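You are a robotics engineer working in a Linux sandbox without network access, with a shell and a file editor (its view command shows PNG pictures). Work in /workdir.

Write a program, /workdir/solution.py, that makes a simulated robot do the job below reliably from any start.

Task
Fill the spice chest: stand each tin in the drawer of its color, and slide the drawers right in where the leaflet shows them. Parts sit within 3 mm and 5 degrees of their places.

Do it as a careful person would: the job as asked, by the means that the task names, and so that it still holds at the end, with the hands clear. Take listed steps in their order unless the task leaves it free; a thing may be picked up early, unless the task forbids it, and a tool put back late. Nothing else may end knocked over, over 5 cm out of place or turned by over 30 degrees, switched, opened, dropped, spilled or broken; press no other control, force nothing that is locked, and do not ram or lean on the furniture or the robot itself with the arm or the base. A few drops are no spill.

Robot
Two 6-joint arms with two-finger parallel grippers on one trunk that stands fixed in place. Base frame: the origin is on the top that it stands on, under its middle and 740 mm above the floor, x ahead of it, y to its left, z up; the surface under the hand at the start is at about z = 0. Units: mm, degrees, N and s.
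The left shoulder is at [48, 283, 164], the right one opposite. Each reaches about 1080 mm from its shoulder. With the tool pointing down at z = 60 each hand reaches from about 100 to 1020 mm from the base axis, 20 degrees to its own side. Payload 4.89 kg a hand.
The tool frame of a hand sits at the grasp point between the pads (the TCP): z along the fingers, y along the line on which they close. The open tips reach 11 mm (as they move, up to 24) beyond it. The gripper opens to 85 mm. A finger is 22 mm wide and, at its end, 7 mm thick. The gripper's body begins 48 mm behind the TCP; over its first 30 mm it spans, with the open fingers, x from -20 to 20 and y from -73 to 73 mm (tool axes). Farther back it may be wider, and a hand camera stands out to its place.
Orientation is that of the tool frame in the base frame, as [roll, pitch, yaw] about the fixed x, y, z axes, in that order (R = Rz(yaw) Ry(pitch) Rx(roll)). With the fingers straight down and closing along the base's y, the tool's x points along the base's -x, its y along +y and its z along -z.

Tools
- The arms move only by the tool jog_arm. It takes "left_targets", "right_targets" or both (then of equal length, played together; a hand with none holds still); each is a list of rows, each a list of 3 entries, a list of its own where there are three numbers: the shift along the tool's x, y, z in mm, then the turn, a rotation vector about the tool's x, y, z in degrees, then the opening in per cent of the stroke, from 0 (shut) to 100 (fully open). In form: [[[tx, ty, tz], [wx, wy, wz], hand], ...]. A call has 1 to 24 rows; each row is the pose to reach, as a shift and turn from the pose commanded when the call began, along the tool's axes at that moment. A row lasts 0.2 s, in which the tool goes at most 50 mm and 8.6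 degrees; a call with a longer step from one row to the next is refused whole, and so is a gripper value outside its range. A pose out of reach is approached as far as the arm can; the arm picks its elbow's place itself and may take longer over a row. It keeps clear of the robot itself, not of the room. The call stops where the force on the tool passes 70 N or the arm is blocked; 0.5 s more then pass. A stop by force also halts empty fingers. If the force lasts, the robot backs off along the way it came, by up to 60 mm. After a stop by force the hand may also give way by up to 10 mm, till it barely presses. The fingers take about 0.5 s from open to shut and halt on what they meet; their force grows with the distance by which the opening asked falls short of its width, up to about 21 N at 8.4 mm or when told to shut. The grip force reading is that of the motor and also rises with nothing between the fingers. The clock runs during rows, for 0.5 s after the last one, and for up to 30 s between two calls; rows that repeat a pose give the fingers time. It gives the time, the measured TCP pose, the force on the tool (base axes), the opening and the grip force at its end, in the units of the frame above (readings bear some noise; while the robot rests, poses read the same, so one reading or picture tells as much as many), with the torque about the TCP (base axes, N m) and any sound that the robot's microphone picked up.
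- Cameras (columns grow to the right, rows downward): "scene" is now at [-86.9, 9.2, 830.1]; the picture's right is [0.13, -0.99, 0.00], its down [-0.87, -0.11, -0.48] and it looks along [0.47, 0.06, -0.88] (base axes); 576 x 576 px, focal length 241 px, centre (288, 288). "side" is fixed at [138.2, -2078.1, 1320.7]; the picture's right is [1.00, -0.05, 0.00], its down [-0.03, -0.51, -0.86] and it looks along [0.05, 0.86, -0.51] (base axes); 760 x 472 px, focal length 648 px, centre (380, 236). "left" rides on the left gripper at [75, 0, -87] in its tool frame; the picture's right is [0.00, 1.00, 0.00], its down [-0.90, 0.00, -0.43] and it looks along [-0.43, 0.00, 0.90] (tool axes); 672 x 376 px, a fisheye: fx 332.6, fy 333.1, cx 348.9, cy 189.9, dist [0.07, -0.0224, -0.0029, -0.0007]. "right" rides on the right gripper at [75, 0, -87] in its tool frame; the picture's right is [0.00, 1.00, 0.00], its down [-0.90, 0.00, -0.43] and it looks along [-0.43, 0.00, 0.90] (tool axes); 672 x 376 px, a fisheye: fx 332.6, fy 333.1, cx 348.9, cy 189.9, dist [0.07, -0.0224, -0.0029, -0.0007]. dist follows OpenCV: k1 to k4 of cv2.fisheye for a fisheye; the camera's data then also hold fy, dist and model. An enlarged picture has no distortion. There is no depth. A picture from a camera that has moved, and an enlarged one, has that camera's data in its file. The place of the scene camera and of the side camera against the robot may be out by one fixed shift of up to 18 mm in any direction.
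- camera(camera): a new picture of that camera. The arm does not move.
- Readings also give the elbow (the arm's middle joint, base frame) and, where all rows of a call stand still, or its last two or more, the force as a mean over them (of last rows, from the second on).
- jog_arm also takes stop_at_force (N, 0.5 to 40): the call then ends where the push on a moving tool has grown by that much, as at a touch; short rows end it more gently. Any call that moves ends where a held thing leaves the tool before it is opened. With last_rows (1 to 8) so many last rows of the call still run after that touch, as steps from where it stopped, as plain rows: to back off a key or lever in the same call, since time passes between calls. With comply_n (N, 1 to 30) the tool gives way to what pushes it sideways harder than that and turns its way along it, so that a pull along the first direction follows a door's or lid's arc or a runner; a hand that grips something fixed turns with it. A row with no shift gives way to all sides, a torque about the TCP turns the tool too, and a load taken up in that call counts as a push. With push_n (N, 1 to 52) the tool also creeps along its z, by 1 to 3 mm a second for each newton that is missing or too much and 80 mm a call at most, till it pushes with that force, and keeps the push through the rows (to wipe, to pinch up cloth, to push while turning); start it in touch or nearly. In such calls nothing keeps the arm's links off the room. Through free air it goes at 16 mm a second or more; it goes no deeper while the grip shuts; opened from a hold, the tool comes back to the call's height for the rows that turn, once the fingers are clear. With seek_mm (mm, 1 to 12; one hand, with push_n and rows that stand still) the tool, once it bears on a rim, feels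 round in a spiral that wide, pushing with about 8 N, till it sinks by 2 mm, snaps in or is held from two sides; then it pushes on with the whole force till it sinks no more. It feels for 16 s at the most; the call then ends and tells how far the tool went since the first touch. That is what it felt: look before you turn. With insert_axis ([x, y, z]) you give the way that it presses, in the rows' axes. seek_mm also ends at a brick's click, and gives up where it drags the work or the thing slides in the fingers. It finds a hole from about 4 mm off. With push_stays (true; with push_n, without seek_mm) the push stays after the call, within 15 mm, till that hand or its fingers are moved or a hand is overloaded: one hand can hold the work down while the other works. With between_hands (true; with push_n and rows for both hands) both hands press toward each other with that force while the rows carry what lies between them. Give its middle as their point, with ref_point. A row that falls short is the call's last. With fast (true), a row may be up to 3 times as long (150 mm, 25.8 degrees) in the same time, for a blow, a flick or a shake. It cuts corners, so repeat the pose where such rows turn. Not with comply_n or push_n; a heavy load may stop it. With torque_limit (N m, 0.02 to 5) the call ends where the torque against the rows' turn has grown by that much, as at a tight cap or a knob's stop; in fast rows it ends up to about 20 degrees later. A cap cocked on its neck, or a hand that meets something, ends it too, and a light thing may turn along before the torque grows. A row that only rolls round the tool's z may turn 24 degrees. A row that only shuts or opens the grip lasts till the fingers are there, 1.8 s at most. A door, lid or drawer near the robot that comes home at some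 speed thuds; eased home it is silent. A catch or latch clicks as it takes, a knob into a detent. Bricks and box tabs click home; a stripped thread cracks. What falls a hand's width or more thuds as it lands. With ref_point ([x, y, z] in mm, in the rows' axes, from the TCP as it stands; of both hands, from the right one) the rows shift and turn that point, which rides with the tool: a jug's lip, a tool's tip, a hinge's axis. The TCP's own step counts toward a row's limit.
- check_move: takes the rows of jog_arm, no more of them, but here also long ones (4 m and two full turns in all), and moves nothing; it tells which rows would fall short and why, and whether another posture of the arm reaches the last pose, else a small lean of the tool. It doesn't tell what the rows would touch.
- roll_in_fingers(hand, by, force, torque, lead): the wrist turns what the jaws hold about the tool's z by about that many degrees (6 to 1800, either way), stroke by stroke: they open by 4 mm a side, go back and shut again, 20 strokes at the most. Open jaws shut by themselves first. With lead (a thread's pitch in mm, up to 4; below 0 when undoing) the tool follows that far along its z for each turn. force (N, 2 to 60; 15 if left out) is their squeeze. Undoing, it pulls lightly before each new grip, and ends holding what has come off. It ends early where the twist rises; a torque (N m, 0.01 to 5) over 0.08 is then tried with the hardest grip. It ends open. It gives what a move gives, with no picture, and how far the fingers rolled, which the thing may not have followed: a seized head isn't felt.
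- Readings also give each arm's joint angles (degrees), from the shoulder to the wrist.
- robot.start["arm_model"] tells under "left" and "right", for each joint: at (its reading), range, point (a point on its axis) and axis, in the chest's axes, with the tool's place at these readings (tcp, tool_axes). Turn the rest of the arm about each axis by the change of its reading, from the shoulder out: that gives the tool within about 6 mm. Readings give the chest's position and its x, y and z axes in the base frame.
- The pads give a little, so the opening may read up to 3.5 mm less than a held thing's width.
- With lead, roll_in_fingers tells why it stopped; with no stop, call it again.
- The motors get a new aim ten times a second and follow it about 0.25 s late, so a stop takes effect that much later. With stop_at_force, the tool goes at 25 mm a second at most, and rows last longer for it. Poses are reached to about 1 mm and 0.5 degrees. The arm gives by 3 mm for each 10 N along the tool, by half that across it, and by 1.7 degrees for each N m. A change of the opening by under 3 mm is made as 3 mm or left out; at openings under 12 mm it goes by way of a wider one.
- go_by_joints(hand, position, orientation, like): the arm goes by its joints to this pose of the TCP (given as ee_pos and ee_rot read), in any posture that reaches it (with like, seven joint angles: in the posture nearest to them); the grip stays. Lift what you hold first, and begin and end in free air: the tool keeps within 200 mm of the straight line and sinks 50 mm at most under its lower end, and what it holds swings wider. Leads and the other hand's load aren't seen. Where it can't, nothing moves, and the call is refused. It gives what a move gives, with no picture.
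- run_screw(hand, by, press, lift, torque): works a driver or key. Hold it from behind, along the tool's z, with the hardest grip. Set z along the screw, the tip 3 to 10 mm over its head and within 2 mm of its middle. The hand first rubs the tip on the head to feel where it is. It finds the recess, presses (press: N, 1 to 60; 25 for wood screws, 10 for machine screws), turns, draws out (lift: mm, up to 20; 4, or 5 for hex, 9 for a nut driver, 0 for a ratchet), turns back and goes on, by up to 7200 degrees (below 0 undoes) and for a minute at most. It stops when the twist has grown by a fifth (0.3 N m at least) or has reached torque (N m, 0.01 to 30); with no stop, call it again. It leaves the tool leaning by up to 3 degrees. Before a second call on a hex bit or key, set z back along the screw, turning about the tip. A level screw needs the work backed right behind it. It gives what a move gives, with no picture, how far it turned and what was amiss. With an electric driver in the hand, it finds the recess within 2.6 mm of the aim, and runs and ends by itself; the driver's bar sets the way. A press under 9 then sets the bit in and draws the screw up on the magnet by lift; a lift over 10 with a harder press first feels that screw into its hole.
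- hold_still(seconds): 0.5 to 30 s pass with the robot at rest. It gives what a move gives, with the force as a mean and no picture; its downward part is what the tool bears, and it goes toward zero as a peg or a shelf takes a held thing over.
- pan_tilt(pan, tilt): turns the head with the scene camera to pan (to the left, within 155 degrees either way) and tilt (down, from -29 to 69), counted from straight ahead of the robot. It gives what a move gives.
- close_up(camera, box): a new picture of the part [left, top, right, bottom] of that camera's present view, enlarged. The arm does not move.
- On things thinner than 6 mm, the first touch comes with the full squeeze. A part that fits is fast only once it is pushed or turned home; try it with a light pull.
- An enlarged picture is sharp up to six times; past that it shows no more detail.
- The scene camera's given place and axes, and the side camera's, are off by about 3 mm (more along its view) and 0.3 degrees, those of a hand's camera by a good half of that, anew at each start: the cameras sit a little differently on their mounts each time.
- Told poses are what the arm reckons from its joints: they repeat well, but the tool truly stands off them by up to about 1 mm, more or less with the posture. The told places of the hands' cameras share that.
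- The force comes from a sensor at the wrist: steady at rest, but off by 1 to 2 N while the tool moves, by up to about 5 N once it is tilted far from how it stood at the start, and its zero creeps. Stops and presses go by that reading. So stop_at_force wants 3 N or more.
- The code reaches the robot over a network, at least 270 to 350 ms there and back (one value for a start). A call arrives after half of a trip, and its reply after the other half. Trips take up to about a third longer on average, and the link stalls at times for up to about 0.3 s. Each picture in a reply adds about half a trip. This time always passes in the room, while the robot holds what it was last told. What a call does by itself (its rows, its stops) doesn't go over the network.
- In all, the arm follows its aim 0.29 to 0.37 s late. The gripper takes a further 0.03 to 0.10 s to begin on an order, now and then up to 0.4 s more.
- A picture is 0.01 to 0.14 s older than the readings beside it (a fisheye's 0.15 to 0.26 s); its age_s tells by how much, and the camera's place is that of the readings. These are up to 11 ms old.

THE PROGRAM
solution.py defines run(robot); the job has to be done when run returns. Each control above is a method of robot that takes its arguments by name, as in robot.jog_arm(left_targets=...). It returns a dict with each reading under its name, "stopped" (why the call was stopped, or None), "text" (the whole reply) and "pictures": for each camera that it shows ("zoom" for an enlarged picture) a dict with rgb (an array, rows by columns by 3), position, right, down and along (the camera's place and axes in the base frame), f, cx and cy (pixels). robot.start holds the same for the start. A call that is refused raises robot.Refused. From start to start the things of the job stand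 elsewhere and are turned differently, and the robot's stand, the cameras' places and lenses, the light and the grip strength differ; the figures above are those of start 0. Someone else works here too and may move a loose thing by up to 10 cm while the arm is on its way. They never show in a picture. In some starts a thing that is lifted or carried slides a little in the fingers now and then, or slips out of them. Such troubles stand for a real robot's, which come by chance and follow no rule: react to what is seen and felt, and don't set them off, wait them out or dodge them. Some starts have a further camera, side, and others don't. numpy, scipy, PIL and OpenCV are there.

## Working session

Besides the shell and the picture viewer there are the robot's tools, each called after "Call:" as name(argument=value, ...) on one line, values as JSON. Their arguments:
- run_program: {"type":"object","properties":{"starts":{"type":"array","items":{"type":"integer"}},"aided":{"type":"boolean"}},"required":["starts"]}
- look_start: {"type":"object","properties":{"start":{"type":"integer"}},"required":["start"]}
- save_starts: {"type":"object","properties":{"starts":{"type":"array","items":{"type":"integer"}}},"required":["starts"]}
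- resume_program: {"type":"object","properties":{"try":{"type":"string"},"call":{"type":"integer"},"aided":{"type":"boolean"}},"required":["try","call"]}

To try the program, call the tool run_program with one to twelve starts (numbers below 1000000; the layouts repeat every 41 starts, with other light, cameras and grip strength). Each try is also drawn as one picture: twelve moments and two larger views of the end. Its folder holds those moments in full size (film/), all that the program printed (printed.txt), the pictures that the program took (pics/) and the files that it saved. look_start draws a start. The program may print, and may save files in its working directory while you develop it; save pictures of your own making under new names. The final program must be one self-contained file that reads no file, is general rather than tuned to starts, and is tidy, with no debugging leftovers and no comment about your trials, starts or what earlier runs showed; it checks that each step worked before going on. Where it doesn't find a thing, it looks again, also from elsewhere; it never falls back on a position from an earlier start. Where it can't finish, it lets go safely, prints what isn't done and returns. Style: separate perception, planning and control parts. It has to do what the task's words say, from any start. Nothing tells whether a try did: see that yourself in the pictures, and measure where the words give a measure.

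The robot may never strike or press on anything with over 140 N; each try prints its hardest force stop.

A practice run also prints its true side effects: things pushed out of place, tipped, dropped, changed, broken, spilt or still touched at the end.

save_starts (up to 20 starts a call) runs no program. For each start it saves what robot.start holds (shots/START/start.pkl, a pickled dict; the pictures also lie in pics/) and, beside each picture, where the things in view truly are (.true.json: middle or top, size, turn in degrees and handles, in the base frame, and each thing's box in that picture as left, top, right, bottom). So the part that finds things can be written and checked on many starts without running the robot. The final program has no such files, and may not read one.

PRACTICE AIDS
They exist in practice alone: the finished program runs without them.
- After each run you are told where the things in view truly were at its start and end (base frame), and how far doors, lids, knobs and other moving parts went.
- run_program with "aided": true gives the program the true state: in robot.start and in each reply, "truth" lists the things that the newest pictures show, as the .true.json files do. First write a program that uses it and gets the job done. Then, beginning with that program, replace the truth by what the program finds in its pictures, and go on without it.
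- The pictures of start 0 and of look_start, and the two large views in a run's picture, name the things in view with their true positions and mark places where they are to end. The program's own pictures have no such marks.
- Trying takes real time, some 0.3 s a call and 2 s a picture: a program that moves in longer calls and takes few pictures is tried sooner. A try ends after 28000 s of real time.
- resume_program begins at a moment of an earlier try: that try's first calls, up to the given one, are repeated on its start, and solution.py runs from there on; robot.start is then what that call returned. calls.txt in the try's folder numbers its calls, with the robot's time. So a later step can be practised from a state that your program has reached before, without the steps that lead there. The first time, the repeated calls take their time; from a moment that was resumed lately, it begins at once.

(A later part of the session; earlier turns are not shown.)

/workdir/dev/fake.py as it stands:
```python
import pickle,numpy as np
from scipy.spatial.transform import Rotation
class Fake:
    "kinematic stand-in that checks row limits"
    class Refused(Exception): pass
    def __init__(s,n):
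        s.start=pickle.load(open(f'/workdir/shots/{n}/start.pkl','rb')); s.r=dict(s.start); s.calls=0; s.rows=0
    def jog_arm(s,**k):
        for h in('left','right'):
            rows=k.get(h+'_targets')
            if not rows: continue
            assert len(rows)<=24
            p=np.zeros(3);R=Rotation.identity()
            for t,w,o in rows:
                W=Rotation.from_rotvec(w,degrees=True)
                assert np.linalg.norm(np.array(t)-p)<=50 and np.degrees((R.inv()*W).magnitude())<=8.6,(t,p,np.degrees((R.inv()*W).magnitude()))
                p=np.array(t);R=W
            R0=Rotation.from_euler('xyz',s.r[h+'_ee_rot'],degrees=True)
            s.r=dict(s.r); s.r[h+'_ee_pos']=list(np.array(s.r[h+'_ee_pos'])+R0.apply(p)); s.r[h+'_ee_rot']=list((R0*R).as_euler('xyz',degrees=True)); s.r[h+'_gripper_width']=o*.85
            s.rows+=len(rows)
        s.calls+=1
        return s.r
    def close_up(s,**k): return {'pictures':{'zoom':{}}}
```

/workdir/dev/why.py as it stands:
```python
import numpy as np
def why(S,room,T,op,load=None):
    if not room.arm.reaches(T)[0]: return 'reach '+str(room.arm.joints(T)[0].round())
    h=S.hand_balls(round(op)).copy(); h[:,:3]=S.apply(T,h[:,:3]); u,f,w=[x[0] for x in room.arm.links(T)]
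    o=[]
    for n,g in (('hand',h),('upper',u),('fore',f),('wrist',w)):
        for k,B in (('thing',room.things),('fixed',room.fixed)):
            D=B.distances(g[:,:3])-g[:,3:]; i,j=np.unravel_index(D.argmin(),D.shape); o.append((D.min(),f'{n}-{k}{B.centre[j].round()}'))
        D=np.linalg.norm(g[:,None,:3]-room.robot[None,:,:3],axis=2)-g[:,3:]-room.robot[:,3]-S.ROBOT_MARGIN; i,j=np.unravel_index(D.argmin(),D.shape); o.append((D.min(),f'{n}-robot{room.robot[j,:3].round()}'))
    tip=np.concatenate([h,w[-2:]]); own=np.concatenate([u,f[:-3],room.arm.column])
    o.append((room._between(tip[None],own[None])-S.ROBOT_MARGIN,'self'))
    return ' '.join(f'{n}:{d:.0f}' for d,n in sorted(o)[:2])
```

```bash
cd /workdir && ls . src dev runs && wc -l src/*.py && cat build.sh && cat dev/hook.py
```

```text
.:
build.sh
dev
lg.sh
pics
runs
shots
solution.py
src
start0
tab.py

dev:
chq.py
collect.py
d1.py
d2.py
d3.py
d4.py
d5.py
d6.py
dims.py
dims2.py
dims3.py
dims_edges.py
ed.py
ex1.py
ex2.py
explore_base.py
fake.py
hook.py
kin.py
kin0.py
lib.py
pads.py
rep.py
seat.py
sim.py
stat1.py
top.py
trep.py
tsurvey.py
util.py
why.py

runs:
002_start1
005_start1
006_start13
007_start9
008_start0
008_start12
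008_start18
008_start20
008_start3
008_start30
008_start31
008_start34
008_start35
008_start37
008_start40
008_start7
009_start20
010_start19
011_start19
012_start0
012_start19
012_start7

src:
00_head.py
10_geometry.py
20_models.py
30_views.py
35_finding.py
40_routes.py
50_moves.py
60_control.py
70_job.py
    17 src/00_head.py
   139 src/10_geometry.py
   227 src/20_models.py
   335 src/30_views.py
   424 src/35_finding.py
   162 src/40_routes.py
   402 src/50_moves.py
    81 src/60_control.py
   370 src/70_job.py
  2157 total
#!/bin/bash
cd /workdir; cat src/*.py > solution.py
[ "$1" = final ] || cat dev/hook.py >> solution.py
python3 -c "import ast;ast.parse(open('solution.py').read())" && wc -l solution.py


# ---- dev hook ----
import pickle as _pk, time as _tm, traceback as _tb
_L = open("log.txt", "w", buffering=1); _U = []; _st = {"n": 0, "truth": {}, "job": None, "calls": 0}
_NAMES = {"cinnamon tin": "red tin", "ginger tin": "yellow tin", "cloves tin": "blue tin", "nutmeg tin": "green tin",
          "allspice tin": "cream tin", "spice chest": "chest"}
def _log(*a): print(f"[{_st['calls']}|{_st['job'].driver.reading.get('time_s', 0):.0f}]", *a, file=_L)
def _r(v, k=1): return np.round(np.asarray(v, float), k).tolist()
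_print = print
def print(*a, **k):
    _print(*a, **k)
    if not k: _log("PRINT", *a)
def _wrap(cls, name):
    def deco(f):
        old = getattr(cls, name); setattr(cls, name, lambda self, *a, **k: f(old, self, *a, **k))
    return deco
@_wrap(Job, "__init__")
def _(old, self, robot): old(self, robot); _st["job"] = self
@_wrap(Driver, "close_up")
def _(old, self, hand, box):
    r = self.robot.close_up(camera=hand, box=[int(v) for v in box]); _st["calls"] += 1
    t = r.get("truth") or []
    if isinstance(t, dict): t = t.get("things", [])
    for x in t: _st["truth"][_NAMES.get(x["name"], x["name"].replace(" spice", ""))] = x
    return r["pictures"]["zoom"]
@_wrap(Driver, "_jog")
def _(old, self, hand, poses, **g):
    s = old(self, hand, poses, **g); _st["calls"] += 1
    p = self.pose(hand); e = (p - poses[-1])[:3, 3]
    t = self.reading.get("text", "")
    for ln in t.splitlines():
        if "sound" in ln.lower() or "microphone" in ln.lower() or "heard" in ln.lower(): _log("SOUND", ln[:150])
    _log("   jog", hand[0], len(poses), _r(p[:3, 3]), "err", _r(e), round(float(apart(p, poses[-1])[1]), 1), "op", self.reading[hand + "_gripper_width"],
         "F", _r(self.force(hand)), g or "", ("STOP " + str(s)[:90]) if s else "")
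    return s
@_wrap(View, "__init__")
def _(old, self, picture, camera, balls):
    old(self, picture, camera, balls)
    self.rec = dict(k=_st["n"], pic={k: v for k, v in picture.items() if k != "rgb"}, balls=balls.astype(np.float32)); _st["n"] += 1
def _state(sc): return {t.name: (t.pose, t.lost) for t in sc.things}
@_wrap(Scene, "update")
def _(old, self, views, focus=()):
    before, t0, c = _state(self), _tm.process_time(), views[0].camera
    rec = dict(views=[v.rec for v in views], cam=(c.mount, c.offset, c.board_tone), before=before, held=self.held and self.held.name,
               origin=self.room_origin, focus=[f.name for f in focus if f], truth=dict(_st["truth"]), call=_st["calls"])
    _st["q"] = {}
    old(self, views, focus)
    rec["after"] = _state(self); _U.append(rec); _pk.dump(_U, open("updates.pkl", "wb"))
    _log(f"LOOK #{len(_U) - 1} {_tm.process_time() - t0:.1f}s held={rec['held']}")
    for t in self.things[1:]:
        b = before[t.name]; x = _st["truth"].get(t.name); s = ""
        if t.pose is not None and x:
            dy = (heading(t.pose) - x["yaw"] - 90 + 90) % 180 - 90
            s = f"err {_r(t.middle - x['centre'])} yaw {dy:.1f} tilt {tilt(t.pose):.1f}/{x['tilt']}"
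        moved = t.pose is not None and b[0] is not None and not close(t.pose, b[0], 0.01, 0.01)
        if t in focus or t.lost != b[1] or t.lost or (moved and not close(t.pose, b[0], 3, 3)):
            d = f"d {_r(t.middle - apply(b[0], t.shape.middle))} {apart(t.pose, b[0])[1]:.1f}" if moved else ""
            _log("     ", t.name, "LOST" if t.lost else "", f"q{_st['q'].get(t.name, -1):.2f}", "" if t.pose is None else _r(t.middle, 0), d, s)
    _st["truth"] = {}
@_wrap(Scene, "_follow")
def _(old, self, part, *a, **k):
    q = old(self, part, *a, **k); _st["q"][part.name] = q; return q
@_wrap(Job, "make")
def _(old, self, m):
    if isinstance(m, Push): _log("MOVE push", m.thing.name, m.hand)
    else: _log("MOVE", m.thing.name, m.hand, "->", m.anchor.name if m.anchor else _r(m.goal[:3, 3], 0), f"w{m.grasp.width} c{m.grasp.cost} lean {lean(m.target @ m.grasp.tool):.0f}")
    return old(self, m)
```

```bash
cd /workdir && cat src/00_head.py src/10_geometry.py src/20_models.py
```

```text
"""Fill the spice chest: each tin into the drawer of its colour, each drawer into its bay.

The file has five parts: geometry, models, perception, planning and control; the job
itself is put together from them at the end. Units are mm, degrees and N. A pose is a
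4 x 4 matrix in the robot's base frame.
"""
import contextlib
import copy
import functools
import itertools
from dataclasses import dataclass, field

import cv2
import numpy as np
from numpy.lib.stride_tricks import sliding_window_view
from scipy.spatial.transform import Rotation


# ======================================================================================
# Geometry
# ======================================================================================

X, Y, Z = np.eye(3)


def unit(v):
    return v / (np.sqrt(dot(v, v))[..., None] + 1e-12)


def dot(a, b):
    return np.einsum("...i,...i->...", a, b)


def turn(vector):
    """Rotation matrix of a rotation vector in degrees."""
    return Rotation.from_rotvec(np.asarray(vector, float), degrees=True).as_matrix()


def turn_vector(rot):
    return Rotation.from_matrix(rot).as_rotvec(degrees=True)


def frame(rot=None, pos=(0, 0, 0)):
    pose = np.eye(4)
    pose[:3, 3] = pos
    if rot is not None:
        pose[:3, :3] = rot
    return pose


def inverse(pose):
    return frame(pose[:3, :3].T, -pose[:3, :3].T @ pose[:3, 3])


def apply(pose, points):
    return np.asarray(points, float) @ pose[:3, :3].T + pose[:3, 3]


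def shifted(pose, offset):
    """The pose moved along the base axes."""
    return frame(pose[:3, :3], pose[:3, 3] + offset)


def slid(pose, offset):
    """The pose moved along its own axes."""
    return pose @ frame(pos=offset)


def heading(pose):
    return np.degrees(np.arctan2(pose[1, 0], pose[0, 0]))


def tilt(pose):
    return np.degrees(np.arccos(np.clip(pose[2, 2], -1, 1)))


def apart(a, b):
    """Distance and angle between two poses."""
    cosine = (np.trace(a[:3, :3].T @ b[:3, :3]) - 1) / 2
    return np.linalg.norm(a[:3, 3] - b[:3, 3]), np.degrees(np.arccos(np.clip(cosine, -1, 1)))


def close(a, b, distance, angle):
    return bool(np.all(np.less(apart(a, b), (distance, angle))))


def least_turn(a, b):
    """The smallest rotation that takes direction a to direction b."""
    axis = np.cross(a, b)
    return turn(unit(axis) * np.degrees(np.arctan2(np.linalg.norm(axis), a @ b)))


def lattice(*axes):
    return np.stack(np.meshgrid(*axes, indexing="ij"), -1).reshape(-1, len(axes)).astype(float)


class Boxes:
    """A set of oriented boxes."""

    def __init__(self, centre, axes, half):
        self.centre, self.axes, self.half = centre, axes, half

    @classmethod
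    def spanning(cls, spans):
        """From rows that begin (x0, x1, y0, y1, z0, z1)."""
        ends = np.array([s[:6] for s in spans], float).reshape(-1, 3, 2)
        axes = np.tile(np.eye(3), (len(ends), 1, 1))
        return cls(ends.mean(2), axes, np.abs(ends[..., 1] - ends[..., 0]) / 2)

    @classmethod
    def joined(cls, sets):
        sets = [cls.spanning([])] + list(sets)
        return cls(*(np.concatenate([getattr(s, name) for s in sets])
                     for name in ("centre", "axes", "half")))

    def at(self, pose):
        return Boxes(apply(pose, self.centre), pose[:3, :3] @ self.axes, self.half)

    def grown(self, margin):
        return Boxes(self.centre, self.axes, self.half + margin)

    def where(self, keep):
        return Boxes(self.centre[keep], self.axes[keep], self.half[keep])

    def _local(self, points):
        """Points in the frame of each box: (points, boxes, 3)."""
        flat = points @ self.axes.transpose(1, 0, 2).reshape(3, -1)
        return flat.reshape(len(points), -1, 3) - np.einsum("bi,bij->bj", self.centre, self.axes)

    def distances(self, points):
        """Signed distance from each point to each box."""
        out = np.abs(self._local(points)) - self.half
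        deepest = np.maximum(np.maximum(out[..., 0], out[..., 1]), out[..., 2])
        out = np.maximum(out, 0)
        return np.sqrt(dot(out, out)) + np.minimum(deepest, 0)

    def distance(self, points):
        if not len(self.centre) or not len(points):
            return np.full(len(points), np.inf)
        return self.distances(points).min(1)

    def sight(self, eye, points):
        """For the rays from the eye through the points: is a box met before the point, or at all?"""
        if not len(self.centre) or not len(points):
            return np.zeros((2, len(points)), bool)
        start = self._local(eye[None])
        way = self._local(points) - start + 1e-9
        a, b = (-self.half - start) / way, (self.half - start) / way
        low, high = np.minimum(a, b), np.maximum(a, b)
        enter = np.maximum(np.maximum(low[..., 0], low[..., 1]), low[..., 2])
        leave = np.minimum(np.minimum(high[..., 0], high[..., 1]), high[..., 2])
        met = (enter < leave) & (leave > 0)
        return (met & (enter < 1)).any(1), met.any(1)


NOTHING = Boxes.spanning([])

# ======================================================================================
# Models: the parts, the leaflet's plan and the robot
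# ======================================================================================

class Shape:
    """A rigid thing made of boxes, each given as (x0, x1, y0, y1, z0, z1, edge radius).

    `faces` are flat-sided and give the edges that pictures are matched against; `trim` only
    hides things and takes up room. `hull` is the coarse form that has to be kept clear.
    """

    def __init__(self, faces, trim=(), hull=None, spacing=3.0):
        self.faces = Boxes.spanning(faces)
        self.trim = Boxes.spanning(trim)
        self.boxes = Boxes.joined([self.faces, self.trim])
        self.hull = Boxes.joined([Boxes.spanning(hull or faces), self.trim])
        self.corners = np.concatenate([c + h * lattice(*[(-1, 1)] * 3)
                                       for c, h in zip(self.hull.centre, self.hull.half)])
        self.low, self.high = self.corners.min(0), self.corners.max(0)
        self.middle = (self.low + self.high) / 2
        self.size = np.linalg.norm(self.high - self.low) / 2
        self.spacing, self.girth = spacing, 1.45 * (self.high - self.low).sum()
        self.skin = np.concatenate([self.corners, self._box_edges(self.hull, 10.0)[0]])
        self._find_edges(np.array([f[6] for f in faces], float), spacing)

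    @staticmethod
    def _box_edges(boxes, spacing):
        """Points along all box edges, the two face normals there, and their boxes' numbers."""
        rows = []
        for index, (centre, half) in enumerate(zip(boxes.centre, boxes.half)):
            for axis, sign_a, sign_b in itertools.product(range(3), (-1, 1), (-1, 1)):
                along, a, b = np.roll(np.eye(3), -axis, 0) * [[1], [sign_a], [sign_b]]
                count = max(1, round(2 * half[axis] / spacing))
                for share in (np.arange(count) + 0.5) / count * 2 - 1:
                    rows.append([*(centre + (a + b + share * along) * half), *a, *b, index])
        rows = np.array(rows)
        return rows[:, :3], rows[:, 3:6], rows[:, 6:9], rows[:, 9].astype(int)

    def _find_edges(self, radii, spacing):
        """Keeps the box edges that are edges of the whole thing, outer or inner."""
        points, a, b, index = self._box_edges(self.faces, spacing)

        def filled(direction):
            return self.boxes.distance(points + 0.2 * direction) < 0

        past_a, past_b, past_both = filled(a - b), filled(b - a), filled(a + b)
        outer = ~(past_a | past_b | past_both)
        inner = past_both & (past_a ^ past_b)
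        a = np.where((inner & past_a)[:, None], -a, a)
        b = np.where((inner & past_b)[:, None], -b, b)
        keep = outer | inner
        self.radius = (radii[index] * outer)[keep]
        self.normal_a, self.normal_b, self.outer = a[keep], b[keep], outer[keep]
        self.spine = points[keep] - self.radius[:, None] * (self.normal_a + self.normal_b)
        self.tangent = np.cross(self.normal_a, self.normal_b)


# All parts have z up and x along the way that the drawers slide in. A tin's origin is the
# middle of its foot, a drawer's the middle of the lower back edge of its front plate, and the
# chest's lies under the middle of the front of its plinth.
TIN_LENGTH, TIN_WIDTH, TIN_HEIGHT = 54.0, 38.0, 44.0
TIN = Shape([(-26.7, 26.7, -18.7, 18.7, 0, 38.4, 2.0), (-27, 27, -19, 19, 38.4, 44, 1.5)],
            hull=[(-27, 27, -19, 19, 0, 44)])

TRAY_LENGTH, TRAY_WIDTH, TRAY_HEIGHT = 65.8, 49.8, 21.8
PLATE_THICKNESS, PLATE_SIZE = 6.8, 57.0
KNOB_REACH, KNOB_HEIGHT = 23.0, 22.0
TIN_SEAT, TIN_PLAY = frame(pos=(31, 0, 4)), np.array([3.5, 1.5, 0])
_PLATE = (-6.8, 0, -28.5, 28.5, 0, 57, 1.0)
_TRAY = [(0, 61.8, 20.9, 24.9, 0, 21.8, 0.4), (0, 61.8, -24.9, -20.9, 0, 21.8, 0.4),
         (61.8, 65.8, -22.2, 22.2, 0, 21.8, 0.4), (0, 61.8, -20.9, 20.9, 0, 4, 0)]
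_KNOB = [(-23, -15, -7, 7, 15, 29), (-15, -6.8, -4, 4, 18, 26)]
_TRAY_CORNERS = [(61.8, 63.8, -24.3, 24.3, 0, 21.8)]
DRAWER = Shape([_PLATE] + _TRAY, _KNOB + _TRAY_CORNERS,
               hull=[_PLATE, (0, 65.8, -24.9, 24.9, 0, 21.8)])
FULL_DRAWER = Shape([_PLATE, *_TRAY, (4, 58, -19, 19, 4, 48, 1.5)], _KNOB + _TRAY_CORNERS,
                    hull=[_PLATE, (0, 65.8, -24.9, 24.9, 0, 21.8), (2, 60, -20, 20, 4, 48)])

BAY_PITCH, POST_WIDTH, BAY_HEIGHT = 63.5, 11.6, 51.3


def _tier(front, floor, bays):
    """The posts and the back wall of one row of bays."""
    middles, half, top = (np.arange(bays + 1) - bays / 2) * BAY_PITCH, POST_WIDTH / 2, floor + BAY_HEIGHT
    return ([(front, 156, y - half, y + half, floor, top, 1.0) for y in middles]
            + [(front + 72, 156, middles[0] + half, middles[-1] - half, floor, top, 0)])


CHEST = Shape([(1, 156, -111.6, 111.6, 0, 28, 1.0), (38.6, 156, -103.6, 103.6, 79.3, 91.2, 1.0),
               (78.6, 156, -72, 72, 142.5, 153, 1.0)] + _tier(39.8, 28, 3) + _tier(79.8, 91.2, 2),
              trim=[(146, 156, -70, 70, 153, 166), (146, 156, -40, 40, 166, 186)], spacing=4.0)
BAYS = {"lower left": (38.6, BAY_PITCH, 28), "lower middle": (38.6, 0, 28),
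        "lower right": (38.6, -BAY_PITCH, 28),
        "upper left": (78.6, BAY_PITCH / 2, 91.2), "upper right": (78.6, -BAY_PITCH / 2, 91.2)}

# The leaflet's steps in their order.
LEAFLET = {"red": "lower left", "yellow": "lower middle", "blue": "lower right",
           "green": "upper left", "cream": "upper right"}

BOARD_THICKNESS = 14.0
BOARD = Shape([(-160, 160, -380, 380, 0, BOARD_THICKNESS, 0.5)], spacing=12.0)

FULL_OPENING, FINGER_WIDTH = 85.0, 22.0


# The two finger pads of a fully open hand, in the tool frame.
PADS = Shape([(-x, x, side * y0, side * y1, z0, z1, 0.1) for side in (-1, 1)
              for x, y0, y1, z0, z1 in ((11, 42.4, 44, -26.3, 7.5), (11.3, 44, 49, -26.3, 7.1),
                                        (6, 42.4, 49, 7.5, 11))], spacing=1.5)


def tip_reach(opening):
    """How far the fingertips reach beyond the tool point; they swing forward as they close."""
    return np.sqrt(57.15 ** 2 - (opening / 2 - 5) ** 2) - 32.3


def string_of_balls(a, b, radius, count):
    """Balls (x, y, z, radius) in a row from a to b; a and b may be arrays of points."""
    centres = np.moveaxis(np.linspace(a, b, count), 0, -2)
    return np.concatenate([centres, np.full(centres.shape[:-1] + (1,), radius)], -1)


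def balls_at(poses, balls):
    """Balls that are given in a frame, for each of some poses of that frame."""
    placed = np.tile(balls, (len(poses), 1, 1))
    placed[..., :3] = balls[:, :3] @ poses[:, :3, :3].transpose(0, 2, 1) + poses[:, None, :3, 3]
    return placed


@functools.cache
def hand_balls(opening):
    """The gripper with its camera as balls in the tool frame."""
    y, tip = opening / 2, tip_reach(opening)
    crank = (49 + 0.12 * opening, -63 - 0.28 * opening)
    finger = [string_of_balls((x, y + 3.3, tip - 3), (x, y + 3.3, tip - 35), 3.4, 7)
              for x in (-8, 0, 8)]
    for side in (-1, 1):
        finger += [string_of_balls((5 * side, y + 9.5, tip - 10), (5 * side, y + 9.5, tip - 40), 3.6, 5),
                   string_of_balls((6 * side, y + 10, tip - 47), (6 * side, y + 24, tip - 51), 8.5, 2),
                   string_of_balls((6 * side, y + 25, tip - 60), (6 * side, crank[0] + 4, crank[1]), 8.5, 3),
                   string_of_balls((13 * side, y + 7.5, tip - 44.5), (13 * side, 13, -77), 6.7, 7)]
    finger = np.concatenate(finger)
    rim = [(26 * np.cos(a), 26 * np.sin(a), -114, 13) for a in np.arange(8) * np.pi / 4]
    return np.concatenate([
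        finger, finger * (1, -1, 1, 1), rim,
        string_of_balls((0, -14, -68), (0, 14, -68), 20, 2),
        string_of_balls((0, -24, -88), (0, 24, -88), 20, 3),
        string_of_balls((0, 0, -138), (0, 0, -213), 41, 4),
        string_of_balls((-43, -9, -94), (-43, 9, -94), 14, 2),
        string_of_balls((-43, -9, -112), (-43, 9, -112), 14, 2),
        [(52, 0, -117, 11), (81, 0, -100, 21)]])


class Arm:
    """Kinematics and bulk of one arm; `side` is 1 for the left one and -1 for the right one."""

    UPPER, FORE, SHOULDER_OFFSET, WRIST_OFFSET, WRIST, TOOL = 425., 392., 138., 134., 100., 242.
    LOW = np.array([-165, -90, 14, -60, 25, -170])
    HIGH = np.array([165, 105, 159, 265, 155, 170])

    def __init__(self, name, side):
        self.name, self.side = name, side
        self.base = np.array([60, 420 * side, 164.0])
        self.column = np.concatenate([
            string_of_balls(self.base - 120 * Z, self.base + 10 * Z, 63, 5),
            [(*self.base[:2], 0, 79)]])

    def _solve(self, poses):
        s, tool_x, tool_z = self.side, poses[:, :3, 0], poses[:, :3, 2]
        centre = poses[:, :3, 3] - self.TOOL * tool_z - self.base
        with np.errstate(invalid="ignore"):
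            swing = (np.arctan2(centre[:, 1], centre[:, 0])
                     + s * np.arcsin(self.WRIST_OFFSET / np.hypot(centre[:, 0], centre[:, 1])))
            out = np.stack([np.cos(swing), np.sin(swing), 0 * swing], -1)
            left = np.cross(Z, out)
            link = unit(np.cross(tool_z, left))
            wrist = centre - self.WRIST * link
            u, v = dot(wrist, out), wrist[:, 2]
            elbow = np.arccos((u * u + v * v - self.UPPER ** 2 - self.FORE ** 2)
                              / (2 * self.UPPER * self.FORE))
        lift = np.arctan2(u, v) - np.arctan2(self.FORE * np.sin(elbow),
                                             self.UPPER + self.FORE * np.cos(elbow))
        joints = np.degrees([-s * swing, lift, elbow,
                             lift + elbow + np.arctan2(link[:, 2], dot(link, out)),
                             np.arccos(np.clip(-s * dot(tool_z, left), -1, 1)),
                             s * np.arctan2(dot(tool_x, np.cross(tool_z, link)), -dot(tool_x, link))])
        knee = self.UPPER * (np.sin(lift)[:, None] * out + np.cos(lift)[:, None] * Z)
        return joints.T, -s * left, self.base + knee, self.base + wrist, self.base + centre

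    def joints(self, poses):
        return self._solve(np.reshape(poses, (-1, 4, 4)))[0]

    def reaches(self, poses):
        joints = self.joints(poses)
        return ((joints > self.LOW) & (joints < self.HIGH)).all(1)

    def links(self, poses):
        """Balls for the shoulder with the upper arm, for the forearm and for the wrist."""
        _, inward, knee, wrist, centre = self._solve(np.reshape(poses, (-1, 4, 4)))
        offset = self.SHOULDER_OFFSET * inward
        upper = [string_of_balls(self.base + 0.4 * offset, self.base + 1.05 * offset, 64, 3),
                 string_of_balls(self.base + offset, knee + offset, 53, 10)]
        fore = [string_of_balls(knee + offset, knee, 62, 3),
                string_of_balls(knee, wrist - 0.92 * offset, 46, 9)]
        hand = [string_of_balls(wrist - offset, wrist + 0.1 * offset, 45, 4),
                string_of_balls(wrist, centre, 45, 3)]
        return [np.concatenate(part, 1) for part in (upper, fore, hand)]

    def balls(self, pose, opening):
        """The whole arm in one posture."""
        parts = [balls_at(pose[None], hand_balls(round(opening))), *self.links(pose)]
        return np.concatenate([self.column] + [part[0] for part in parts])


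ARMS = {"left": Arm("left", 1), "right": Arm("right", -1)}

# The mast between the arms, with the head camera on top, and its foot.
MAST = np.concatenate([string_of_balls((0, 0, 100), (-170, 0, 780), 24, 22),
                       [(-110, 0, 850, 80), (0, 0, 15, 50), (45, 0, 90, 30)]])
MAST_FOOT = Boxes.spanning([(-50, 50, -50, 50, 0, 85), (-120, 76, -29, 29, 80, 104)])


def pointing_down(x, y, z, yaw=0.0):
    """Tool pose with the fingers straight down; at yaw 0 the camera is on the robot's side."""
    return frame(turn(yaw * Z) @ np.diag([-1.0, 1, -1]), (x, y, z))
```

```bash
cd /workdir && (python3 dev/sim.py $(seq 0 20) > /tmp/simA.txt 2>&1 &) ; (python3 dev/sim.py $(seq 21 40) > /tmp/simB.txt 2>&1 &) ; cat src/30_views.py
```

```text
# ======================================================================================
# Perception: pictures, and fitting a shape to them
# ======================================================================================

def ramp(values, none, full):
    return np.clip((values - none) / (full - none), 0, 1)


@dataclass
class Camera:
    """A hand's camera: its told place on the tool, how far it truly sits from that place (in
    its own axes), and the board's colour as it sees it."""

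    mount: np.ndarray
    offset: np.ndarray = field(default_factory=lambda: np.zeros(3))
    board_tone: np.ndarray = None


def told_pose(picture):
    axes = np.array([picture["right"], picture["down"], picture["along"]], float).T
    return frame(Rotation.from_matrix(axes).as_matrix(), picture["position"])


class View:
    """An enlarged picture with the place that it was taken from."""

    def __init__(self, picture, camera, robot_balls):
        self.camera, self.told = camera, told_pose(picture)
        self.rot, self.tool = self.told[:3, :3], self.told @ inverse(camera.mount)
        self.focal = float(picture["f"])
        self.centre = np.array([picture["cx"], picture["cy"]], float) - 0.5
        self.light = cv2.GaussianBlur(picture["rgb"].astype(np.float32), (0, 0), 0.9) + 10
        self.tone = np.log(self.light)
        self.open = self._open_pixels(robot_balls)
        self._likeness = {}

    @property
    def eye(self):
        return self.told[:3, 3] + self.rot @ self.camera.offset

    def likeness(self, colour):
        """How much each pixel has this colour, from 0 to 1.

        Colours are judged against the board's, which takes out the light and the camera's cast.
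        """
        if not self._likeness:
            tone = cv2.GaussianBlur(self.tone, (0, 0), 0.8) - self.camera.board_tone
            red, green, blue = tone.transpose(2, 0, 1)
            warm = 0.62 * (red - green) - 0.78 * (blue - green)
            pink = 0.78 * (red - green) + 0.62 * (blue - green)
            pale = ramp(np.abs(pink), 0.08, 0.04) * ramp(green, -1.3, -0.9)
            self._likeness = {
                "red": ramp(pink, 0.18, 0.34),
                "yellow": ramp(warm, 0.1, 0.4) * ramp(pink, -0.02, -0.12),
                "blue": ramp(warm, -0.4, -0.58),
                "green": ramp(green - red, 0.1, 0.3) * ramp(pink, -0.08, -0.2) * ramp(warm, -0.55, -0.45),
                "cream": ramp(warm, -0.03, -0.13) * ramp(warm, -0.38, -0.3) * pale,
                "wood": ramp(warm, 0.08, 0.22) * ramp(pink, 0, 0.04) * ramp(pink, 0.26, 0.18),
                "board": ramp(np.abs(warm), 0.16, 0.1) * pale}
        return self._likeness[colour]

    def _open_pixels(self, balls):
        """1 where the robot itself is not in the picture."""
        mask = np.ones(self.tone.shape[:2], np.uint8)
        way = balls[:, :3] - self.eye
        distance = np.linalg.norm(way, axis=1)
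        seen = (way @ self.rot[:, 2] > 0.3 * distance) & (distance > 1.5 * balls[:, 3])
        a = unit(np.cross(way[seen], self.rot[:, 1]))
        b = unit(np.cross(way[seen], a))
        angles = np.arange(12)[:, None, None] * np.pi / 6
        rims = balls[seen, :3] + 1.15 * balls[seen, 3:] * (np.cos(angles) * a + np.sin(angles) * b)
        for rim in self.project(rims).transpose(1, 0, 2):
            cv2.fillConvexPoly(mask, np.clip(rim, -5000, 5000).astype(np.int32), 0)
        mask[:3], mask[-3:], mask[:, :3], mask[:, -3:] = 0, 0, 0, 0
        return mask.astype(np.float32)

    def unmasked(self):
        """The same view, taking the robot as part of the picture."""
        view = copy.copy(self)
        view.open = np.pad(np.ones(np.subtract(self.open.shape, 6), np.float32), 3)
        return view

    def project(self, points):
        local = (points - self.eye) @ self.rot
        return local[..., :2] * (self.focal / np.maximum(local[..., 2:], 1.0)) + self.centre

    def rays(self, pixels):
        flat = (np.asarray(pixels, float) - self.centre) / self.focal
        return np.concatenate([flat, np.ones(flat.shape[:-1] + (1,))], -1) @ self.rot.T

    def pixel_size(self, point):
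        return max((point - self.eye) @ self.rot[:, 2], 1.0) / self.focal

    def may_show(self, centre, size):
        half = np.array(self.open.shape[::-1]) / 2
        return np.all(np.abs(self.project(centre) - half) < half + 0.8 * size / self.pixel_size(centre))

    @staticmethod
    def read(image, pixels):
        """Image values at any array of pixel places; 0 outside."""
        count = pixels.size // 2
        places = np.zeros((count // 1024 + 1, 1024, 2), np.float32)
        places.reshape(-1, 2)[:count] = pixels.reshape(-1, 2)
        values = cv2.remap(image, places, None, cv2.INTER_LINEAR)
        return values.reshape(-1, *image.shape[2:])[:count].reshape(pixels.shape[:-1] + image.shape[2:])

    def at(self, image, points):
        return self.read(image, self.project(points))


def edges_facing(shape, eye):
    """The edge points that the shape turns to an eye, all in the shape's own frame.

    Gives their places, the directions across and along each edge as seen from the eye, and
    which of them lie on the outline.
    """
    sight = unit(eye - shape.spine)
    faces_a, faces_b = dot(shape.normal_a, sight) > 0, dot(shape.normal_b, sight) > 0
    across = np.cross(shape.tangent, sight)
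    index = np.flatnonzero(np.where(shape.outer, faces_a | faces_b, faces_a & faces_b)
                           & (dot(across, across) > 0.07))
    corner = shape.normal_a + shape.normal_b
    clear = shape.spine + (shape.radius[:, None] + 0.15) * corner
    index = index[~shape.boxes.sight(eye, clear[index])[0]]
    corner, clear, across = corner[index], clear[index], unit(across[index])
    across *= np.where(dot(across, corner) < 0, -1, 1)[:, None]
    outline = (faces_a ^ faces_b)[index]
    points = shape.spine[index] + shape.radius[index, None] * np.where(outline[:, None], across, unit(corner))
    outline[outline] = ~shape.boxes.sight(eye, (clear + across)[outline])[1]
    return points, across, shape.tangent[index], outline


def visible_edges(shape, pose, view, screens):
    """Those edge points that the view shows past the robot and the `screens`, in the base frame."""
    points, across, along, outline = edges_facing(shape, apply(inverse(pose), view.eye))
    points, rot = apply(pose, points), pose[:3, :3].T
    keep = view.at(view.open, points) > 0.99
    keep[keep] = ~screens.sight(view.eye, points[keep] + 4 * unit(view.eye - points[keep]))[0]
    return points[keep], across[keep] @ rot, along[keep] @ rot, outline[keep]


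def edge_offsets(view, points, across, along, reach, likeness=None):
    """Looks across each edge point, within `reach`, for where the picture has that edge.

    Gives the offsets and how clear the edges are, from 0 to 1. With `likeness`, only edges
    count at which the thing's colour ends.
    """
    pixel = view.pixel_size(points.mean(0))
    reach = max(reach, 2.5 * pixel)
    step = max(0.6 * pixel, reach / 12)
    count, side = int(np.ceil(reach / step)), max(2, round(2.0 / step))
    offsets = np.arange(-count - side, count + side + 1) * step
    middle = view.project(points)
    pixels = (middle[:, None, None]
              + offsets[:, None, None] * (view.project(points + across) - middle)[:, None, None]
              + np.array([-1.0, 0, 1])[:, None] * (view.project(points + along) - middle)[:, None, None])
    light = view.read(view.light, pixels).mean(2)
    light /= light.mean(1, keepdims=True) + 1
    inner = slice(side, -side)
    change = np.linalg.norm(np.roll(light, -1, 1) - np.roll(light, 1, 1), axis=2)[:, inner]
    free = view.read(view.open, pixels[:, :, 1]) > 0.99
    change *= (np.roll(free, 2, 1) & np.roll(free, -2, 1))[:, inner]
    response = np.sqrt(change)
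    if likeness is not None:
        total = np.cumsum(view.read(likeness, pixels).mean(2), 1)
        drop = (2 * total[:, inner] - total[:, :-2 * side] - total[:, 2 * side:]) / side
        response *= np.clip(drop, 0, 1)
    response *= np.exp(-0.5 * (offsets[inner] / reach) ** 2)
    rows = np.arange(len(points))
    best = response.argmax(1)
    inside = (best > 0) & (best < 2 * count)
    best = np.clip(best, 1, 2 * count - 1)
    before, peak, after = (change[rows, best + k] for k in (-1, 0, 1))
    fine = np.clip(0.5 * (before - after) / np.minimum(before - 2 * peak + after, -1e-6), -1, 1)
    return (best - count + fine) * step, inside * np.clip(response[rows, best] / 0.4, 0, 1) ** 2


@dataclass
class Company:
    """What else is about: boxes that may hide a thing, and those of them that share its colour."""

    screens: Boxes = NOTHING
    kin: Boxes = NOTHING

    def before(self, centre, size, view):
        """The screens that may come between the camera and a ball round the thing."""
        line = np.linspace(centre, view.eye, 14)
        return self.screens.where(self.screens.distances(line).min(0) < size + 20)

    def other_colour(self, view, points, across):
        """Which outline points have another colour beyond them."""
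        return ~self.kin.sight(view.eye, points + 3 * across)[1]


FREE = (60, 60, 60, 40, 40, 40)
NO_TURN = (60, 60, 60, 0.002, 0.002, 0.002)
ON_ITS_BASE = (60, 60, 0.002, 0.002, 0.002, 40)
BETWEEN_PADS = (0.6, 0.6, 0.3, 0.15, 0.15, 0.8)
ROUGH = (6, 6, 4, 3)


def fit(shape, pose, views, company, colour=None, rough=(), fine=(2.2, 1.6, 1.2, 1.0),
        freedom=FREE, axes=np.eye(3)):
    """Moves the shape until its edges lie on those in the views.

    The `rough` rounds use the outline of the colour alone, the `fine` ones all edges; each
    number is a round's reach. `freedom` tells how far the pose may be off: along the `axes`
    in mm, then about them in degrees.
    """
    centre = apply(pose, shape.middle)
    views = [view for view in views if view.may_show(centre, shape.size)]
    screens = [company.before(centre, shape.size, view) for view in views]
    springs = np.kron(np.eye(2), axes) / (np.array(freedom) * (1, 1, 1, *[np.pi / 180] * 3))
    stiffness = springs @ springs.T
    moved = np.zeros(6)
    for reach, by_colour in [(r, True) for r in rough] + [(r, False) for r in fine]:
        centre, rows = apply(pose, shape.middle), []
        for view, screen in zip(views, screens):
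            points, across, along, outline = visible_edges(shape, pose, view, screen)
            if by_colour:
                outline &= company.other_colour(view, points, across)
                points, across, along = points[outline], across[outline], along[outline]
            if len(points) < 8:
                continue
            offsets, clear = edge_offsets(view, points, across, along, reach,
                                          view.likeness(colour) if by_colour else None)
            doubt = 0.3 + 0.003 * np.linalg.norm(centre - view.eye) + 0.3 * view.pixel_size(centre)
            rows.append(np.column_stack([across, np.cross(points - centre, across), offsets,
                                         clear / doubt ** 2]))
        if not rows:
            continue
        rows = np.concatenate(rows)
        slope, offsets, step = rows[:, :6], rows[:, 6], np.zeros(6)
        for softness in (1.0, 0.5, 0.3, 0.3):
            weight = rows[:, 7] / (1 + ((offsets - slope @ step) / (softness * reach)) ** 2)
            normal = (slope.T * weight) @ slope
            damping = 1e-3 * np.diag(np.diag(normal))
            step = np.linalg.solve(normal + stiffness + damping,
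                                   slope.T @ (weight * offsets) - stiffness @ moved)
        moved += step
        rot = turn(np.degrees(step[3:]))
        pose = frame(rot, centre + step[:3] - rot @ centre) @ pose
    return pose


def best_shift(shape, pose, views, company, shifts):
    """The pose after that one of the shifts which lays the most of its edges on those in the views."""
    centre, votes = apply(pose, shape.middle), np.zeros(len(shifts))
    for view in [view for view in views if view.may_show(centre, shape.size)]:
        points, across, *_ = visible_edges(shape, pose, view, company.before(centre, shape.size, view))
        points, across = points[::2] + shifts[:, None], across[::2] * max(0.6, view.pixel_size(centre))
        change = view.at(view.tone, points + across) - view.at(view.tone, points - across)
        votes += (np.minimum(np.linalg.norm(change, axis=2), 0.4) * view.at(view.open, points)).sum(1)
    return shifted(pose, shifts[votes.argmax()])


def agreement(shape, pose, views, company, colour):
    """How well the views bear out the pose, from 0 to 1, and how much of the thing they show.

    The second figure is about 1 where the best view shows the whole outline.
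    """
    centre, total, weights = apply(pose, shape.middle), 0.0, []
    for view in [view for view in views if view.may_show(centre, shape.size)]:
        screens = company.before(centre, shape.size, view)
        points, across, along, outline = visible_edges(shape, pose, view, screens)
        if outline.sum() < 8:
            continue
        pixel = view.pixel_size(centre)
        offsets, clear = edge_offsets(view, points, across, along, 1.5)
        slack = 0.25 + 0.5 * pixel + shape.size / 200
        on_edge = np.mean(np.sqrt(clear) * np.exp(-0.5 * (offsets / slack) ** 2))
        points, across, likeness = points[outline], across[outline], view.likeness(colour)
        inside, outside = (view.at(likeness, points + s * (1.2 + 1.5 * pixel) * across) for s in (-1, 1))
        stands_out = np.mean(inside - 0.7 * outside * company.other_colour(view, points, across))
        weights.append(outline.sum() * shape.spacing / shape.girth)
        total += weights[-1] * (0.72 * on_edge + 0.28 * stands_out)
    return (total / sum(weights), max(weights)) if weights else (0.0, 0.0)


def lid_vote(pose, views, company):
    """Above 0 if a tin's lettering, on its lid and high on its ends, is where the pose has it."""
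    lid = lattice(np.arange(-18, 19), np.arange(-11, 12), [TIN_HEIGHT])
    band = lattice([TIN_LENGTH / 2], np.arange(-13, 14), np.arange(24, 33))
    faces = [(Z, lid, None), (-Z, None, lid * (1, 1, 0))]
    faces += [(s * X, band * (s, 1, 1), band * (s, 1, -1) + TIN_HEIGHT * Z) for s in (-1, 1)]

    def ink(view, points):
        if points is None:
            return 0.08
        points = apply(pose, points)
        points = points[(view.at(view.open, points) > 0.99) & ~company.screens.sight(view.eye, points)[0]]
        tones = view.at(view.tone, points).mean(1)
        return np.percentile(np.abs(tones - np.median(tones)), 92) if len(points) > 150 else np.nan

    vote = 0.0
    for view, (normal, lettered, blank) in itertools.product(views, faces):
        facing = unit(apply(inverse(pose), view.eye) - TIN.middle) @ normal
        if facing > 0.3:
            vote += facing * np.nan_to_num(np.clip((ink(view, lettered) - ink(view, blank)) / 0.06, -1, 1))
    return vote


def find_eye_offset(views):
    """Where the camera truly sits, in its own axes, from how it sees the open fingers."""
    shifts, offsets = lattice(*[np.arange(-5.6, 5.7, 0.7)] * 2, np.arange(-9, 9.1, 1.5)), []
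    for view in map(View.unmasked, views):
        pads = best_shift(PADS, view.tool, [view], Company(), shifts @ view.rot.T)
        pads = fit(PADS, pads, [view], Company(), fine=(1, 0.7, 0.7), freedom=NO_TURN)
        offsets.append((view.tool - pads)[:3, 3] @ view.rot)
    return views[0].camera.offset + np.median(offsets, 0)


def find_board_tone(views):
    """The board's colour: that of the brighter half of the top in front of the robot."""
    points = lattice(np.arange(180, 460, 8), np.arange(-400, 500, 8), [BOARD_THICKNESS])
    tones = np.concatenate([view.at(view.tone, points)[view.at(view.open, points) > 0.99] for view in views])
    return np.median(tones[tones[:, 1] > np.percentile(tones[:, 1], 55)], 0)


def find_board(views):
    """The board's pose: the rectangle of its size that holds the most of its colour."""
    cell, best = 5.0, (-np.inf, None)
    grid = lattice(np.arange(0, 750, cell), np.arange(-700, 800, cell), [BOARD_THICKNESS])
    for yaw in range(-12, 13, 3):
        points = grid @ turn(yaw * Z).T
        seen = np.array([view.at(view.open, points) for view in views])
        votes = np.array([2 * view.at(view.likeness("board"), points) - 1 for view in views])
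        votes = ((votes * seen).sum(0) / np.maximum(seen.sum(0), 1)).reshape(150, -1)
        size = tuple(int(side / cell) + 1 for side in (BOARD.high - BOARD.low)[1::-1])
        sums = cv2.boxFilter(votes + 0.3, -1, size, borderType=cv2.BORDER_CONSTANT).ravel()
        if sums.max() > best[0]:
            best = (sums.max(), frame(turn(yaw * Z), points[sums.argmax()] * (1, 1, 0)))
    return fit(BOARD, best[1], views, Company(), "board", rough=(20, 20, 10, 5, 3), fine=(),
               freedom=ON_ITS_BASE)
```

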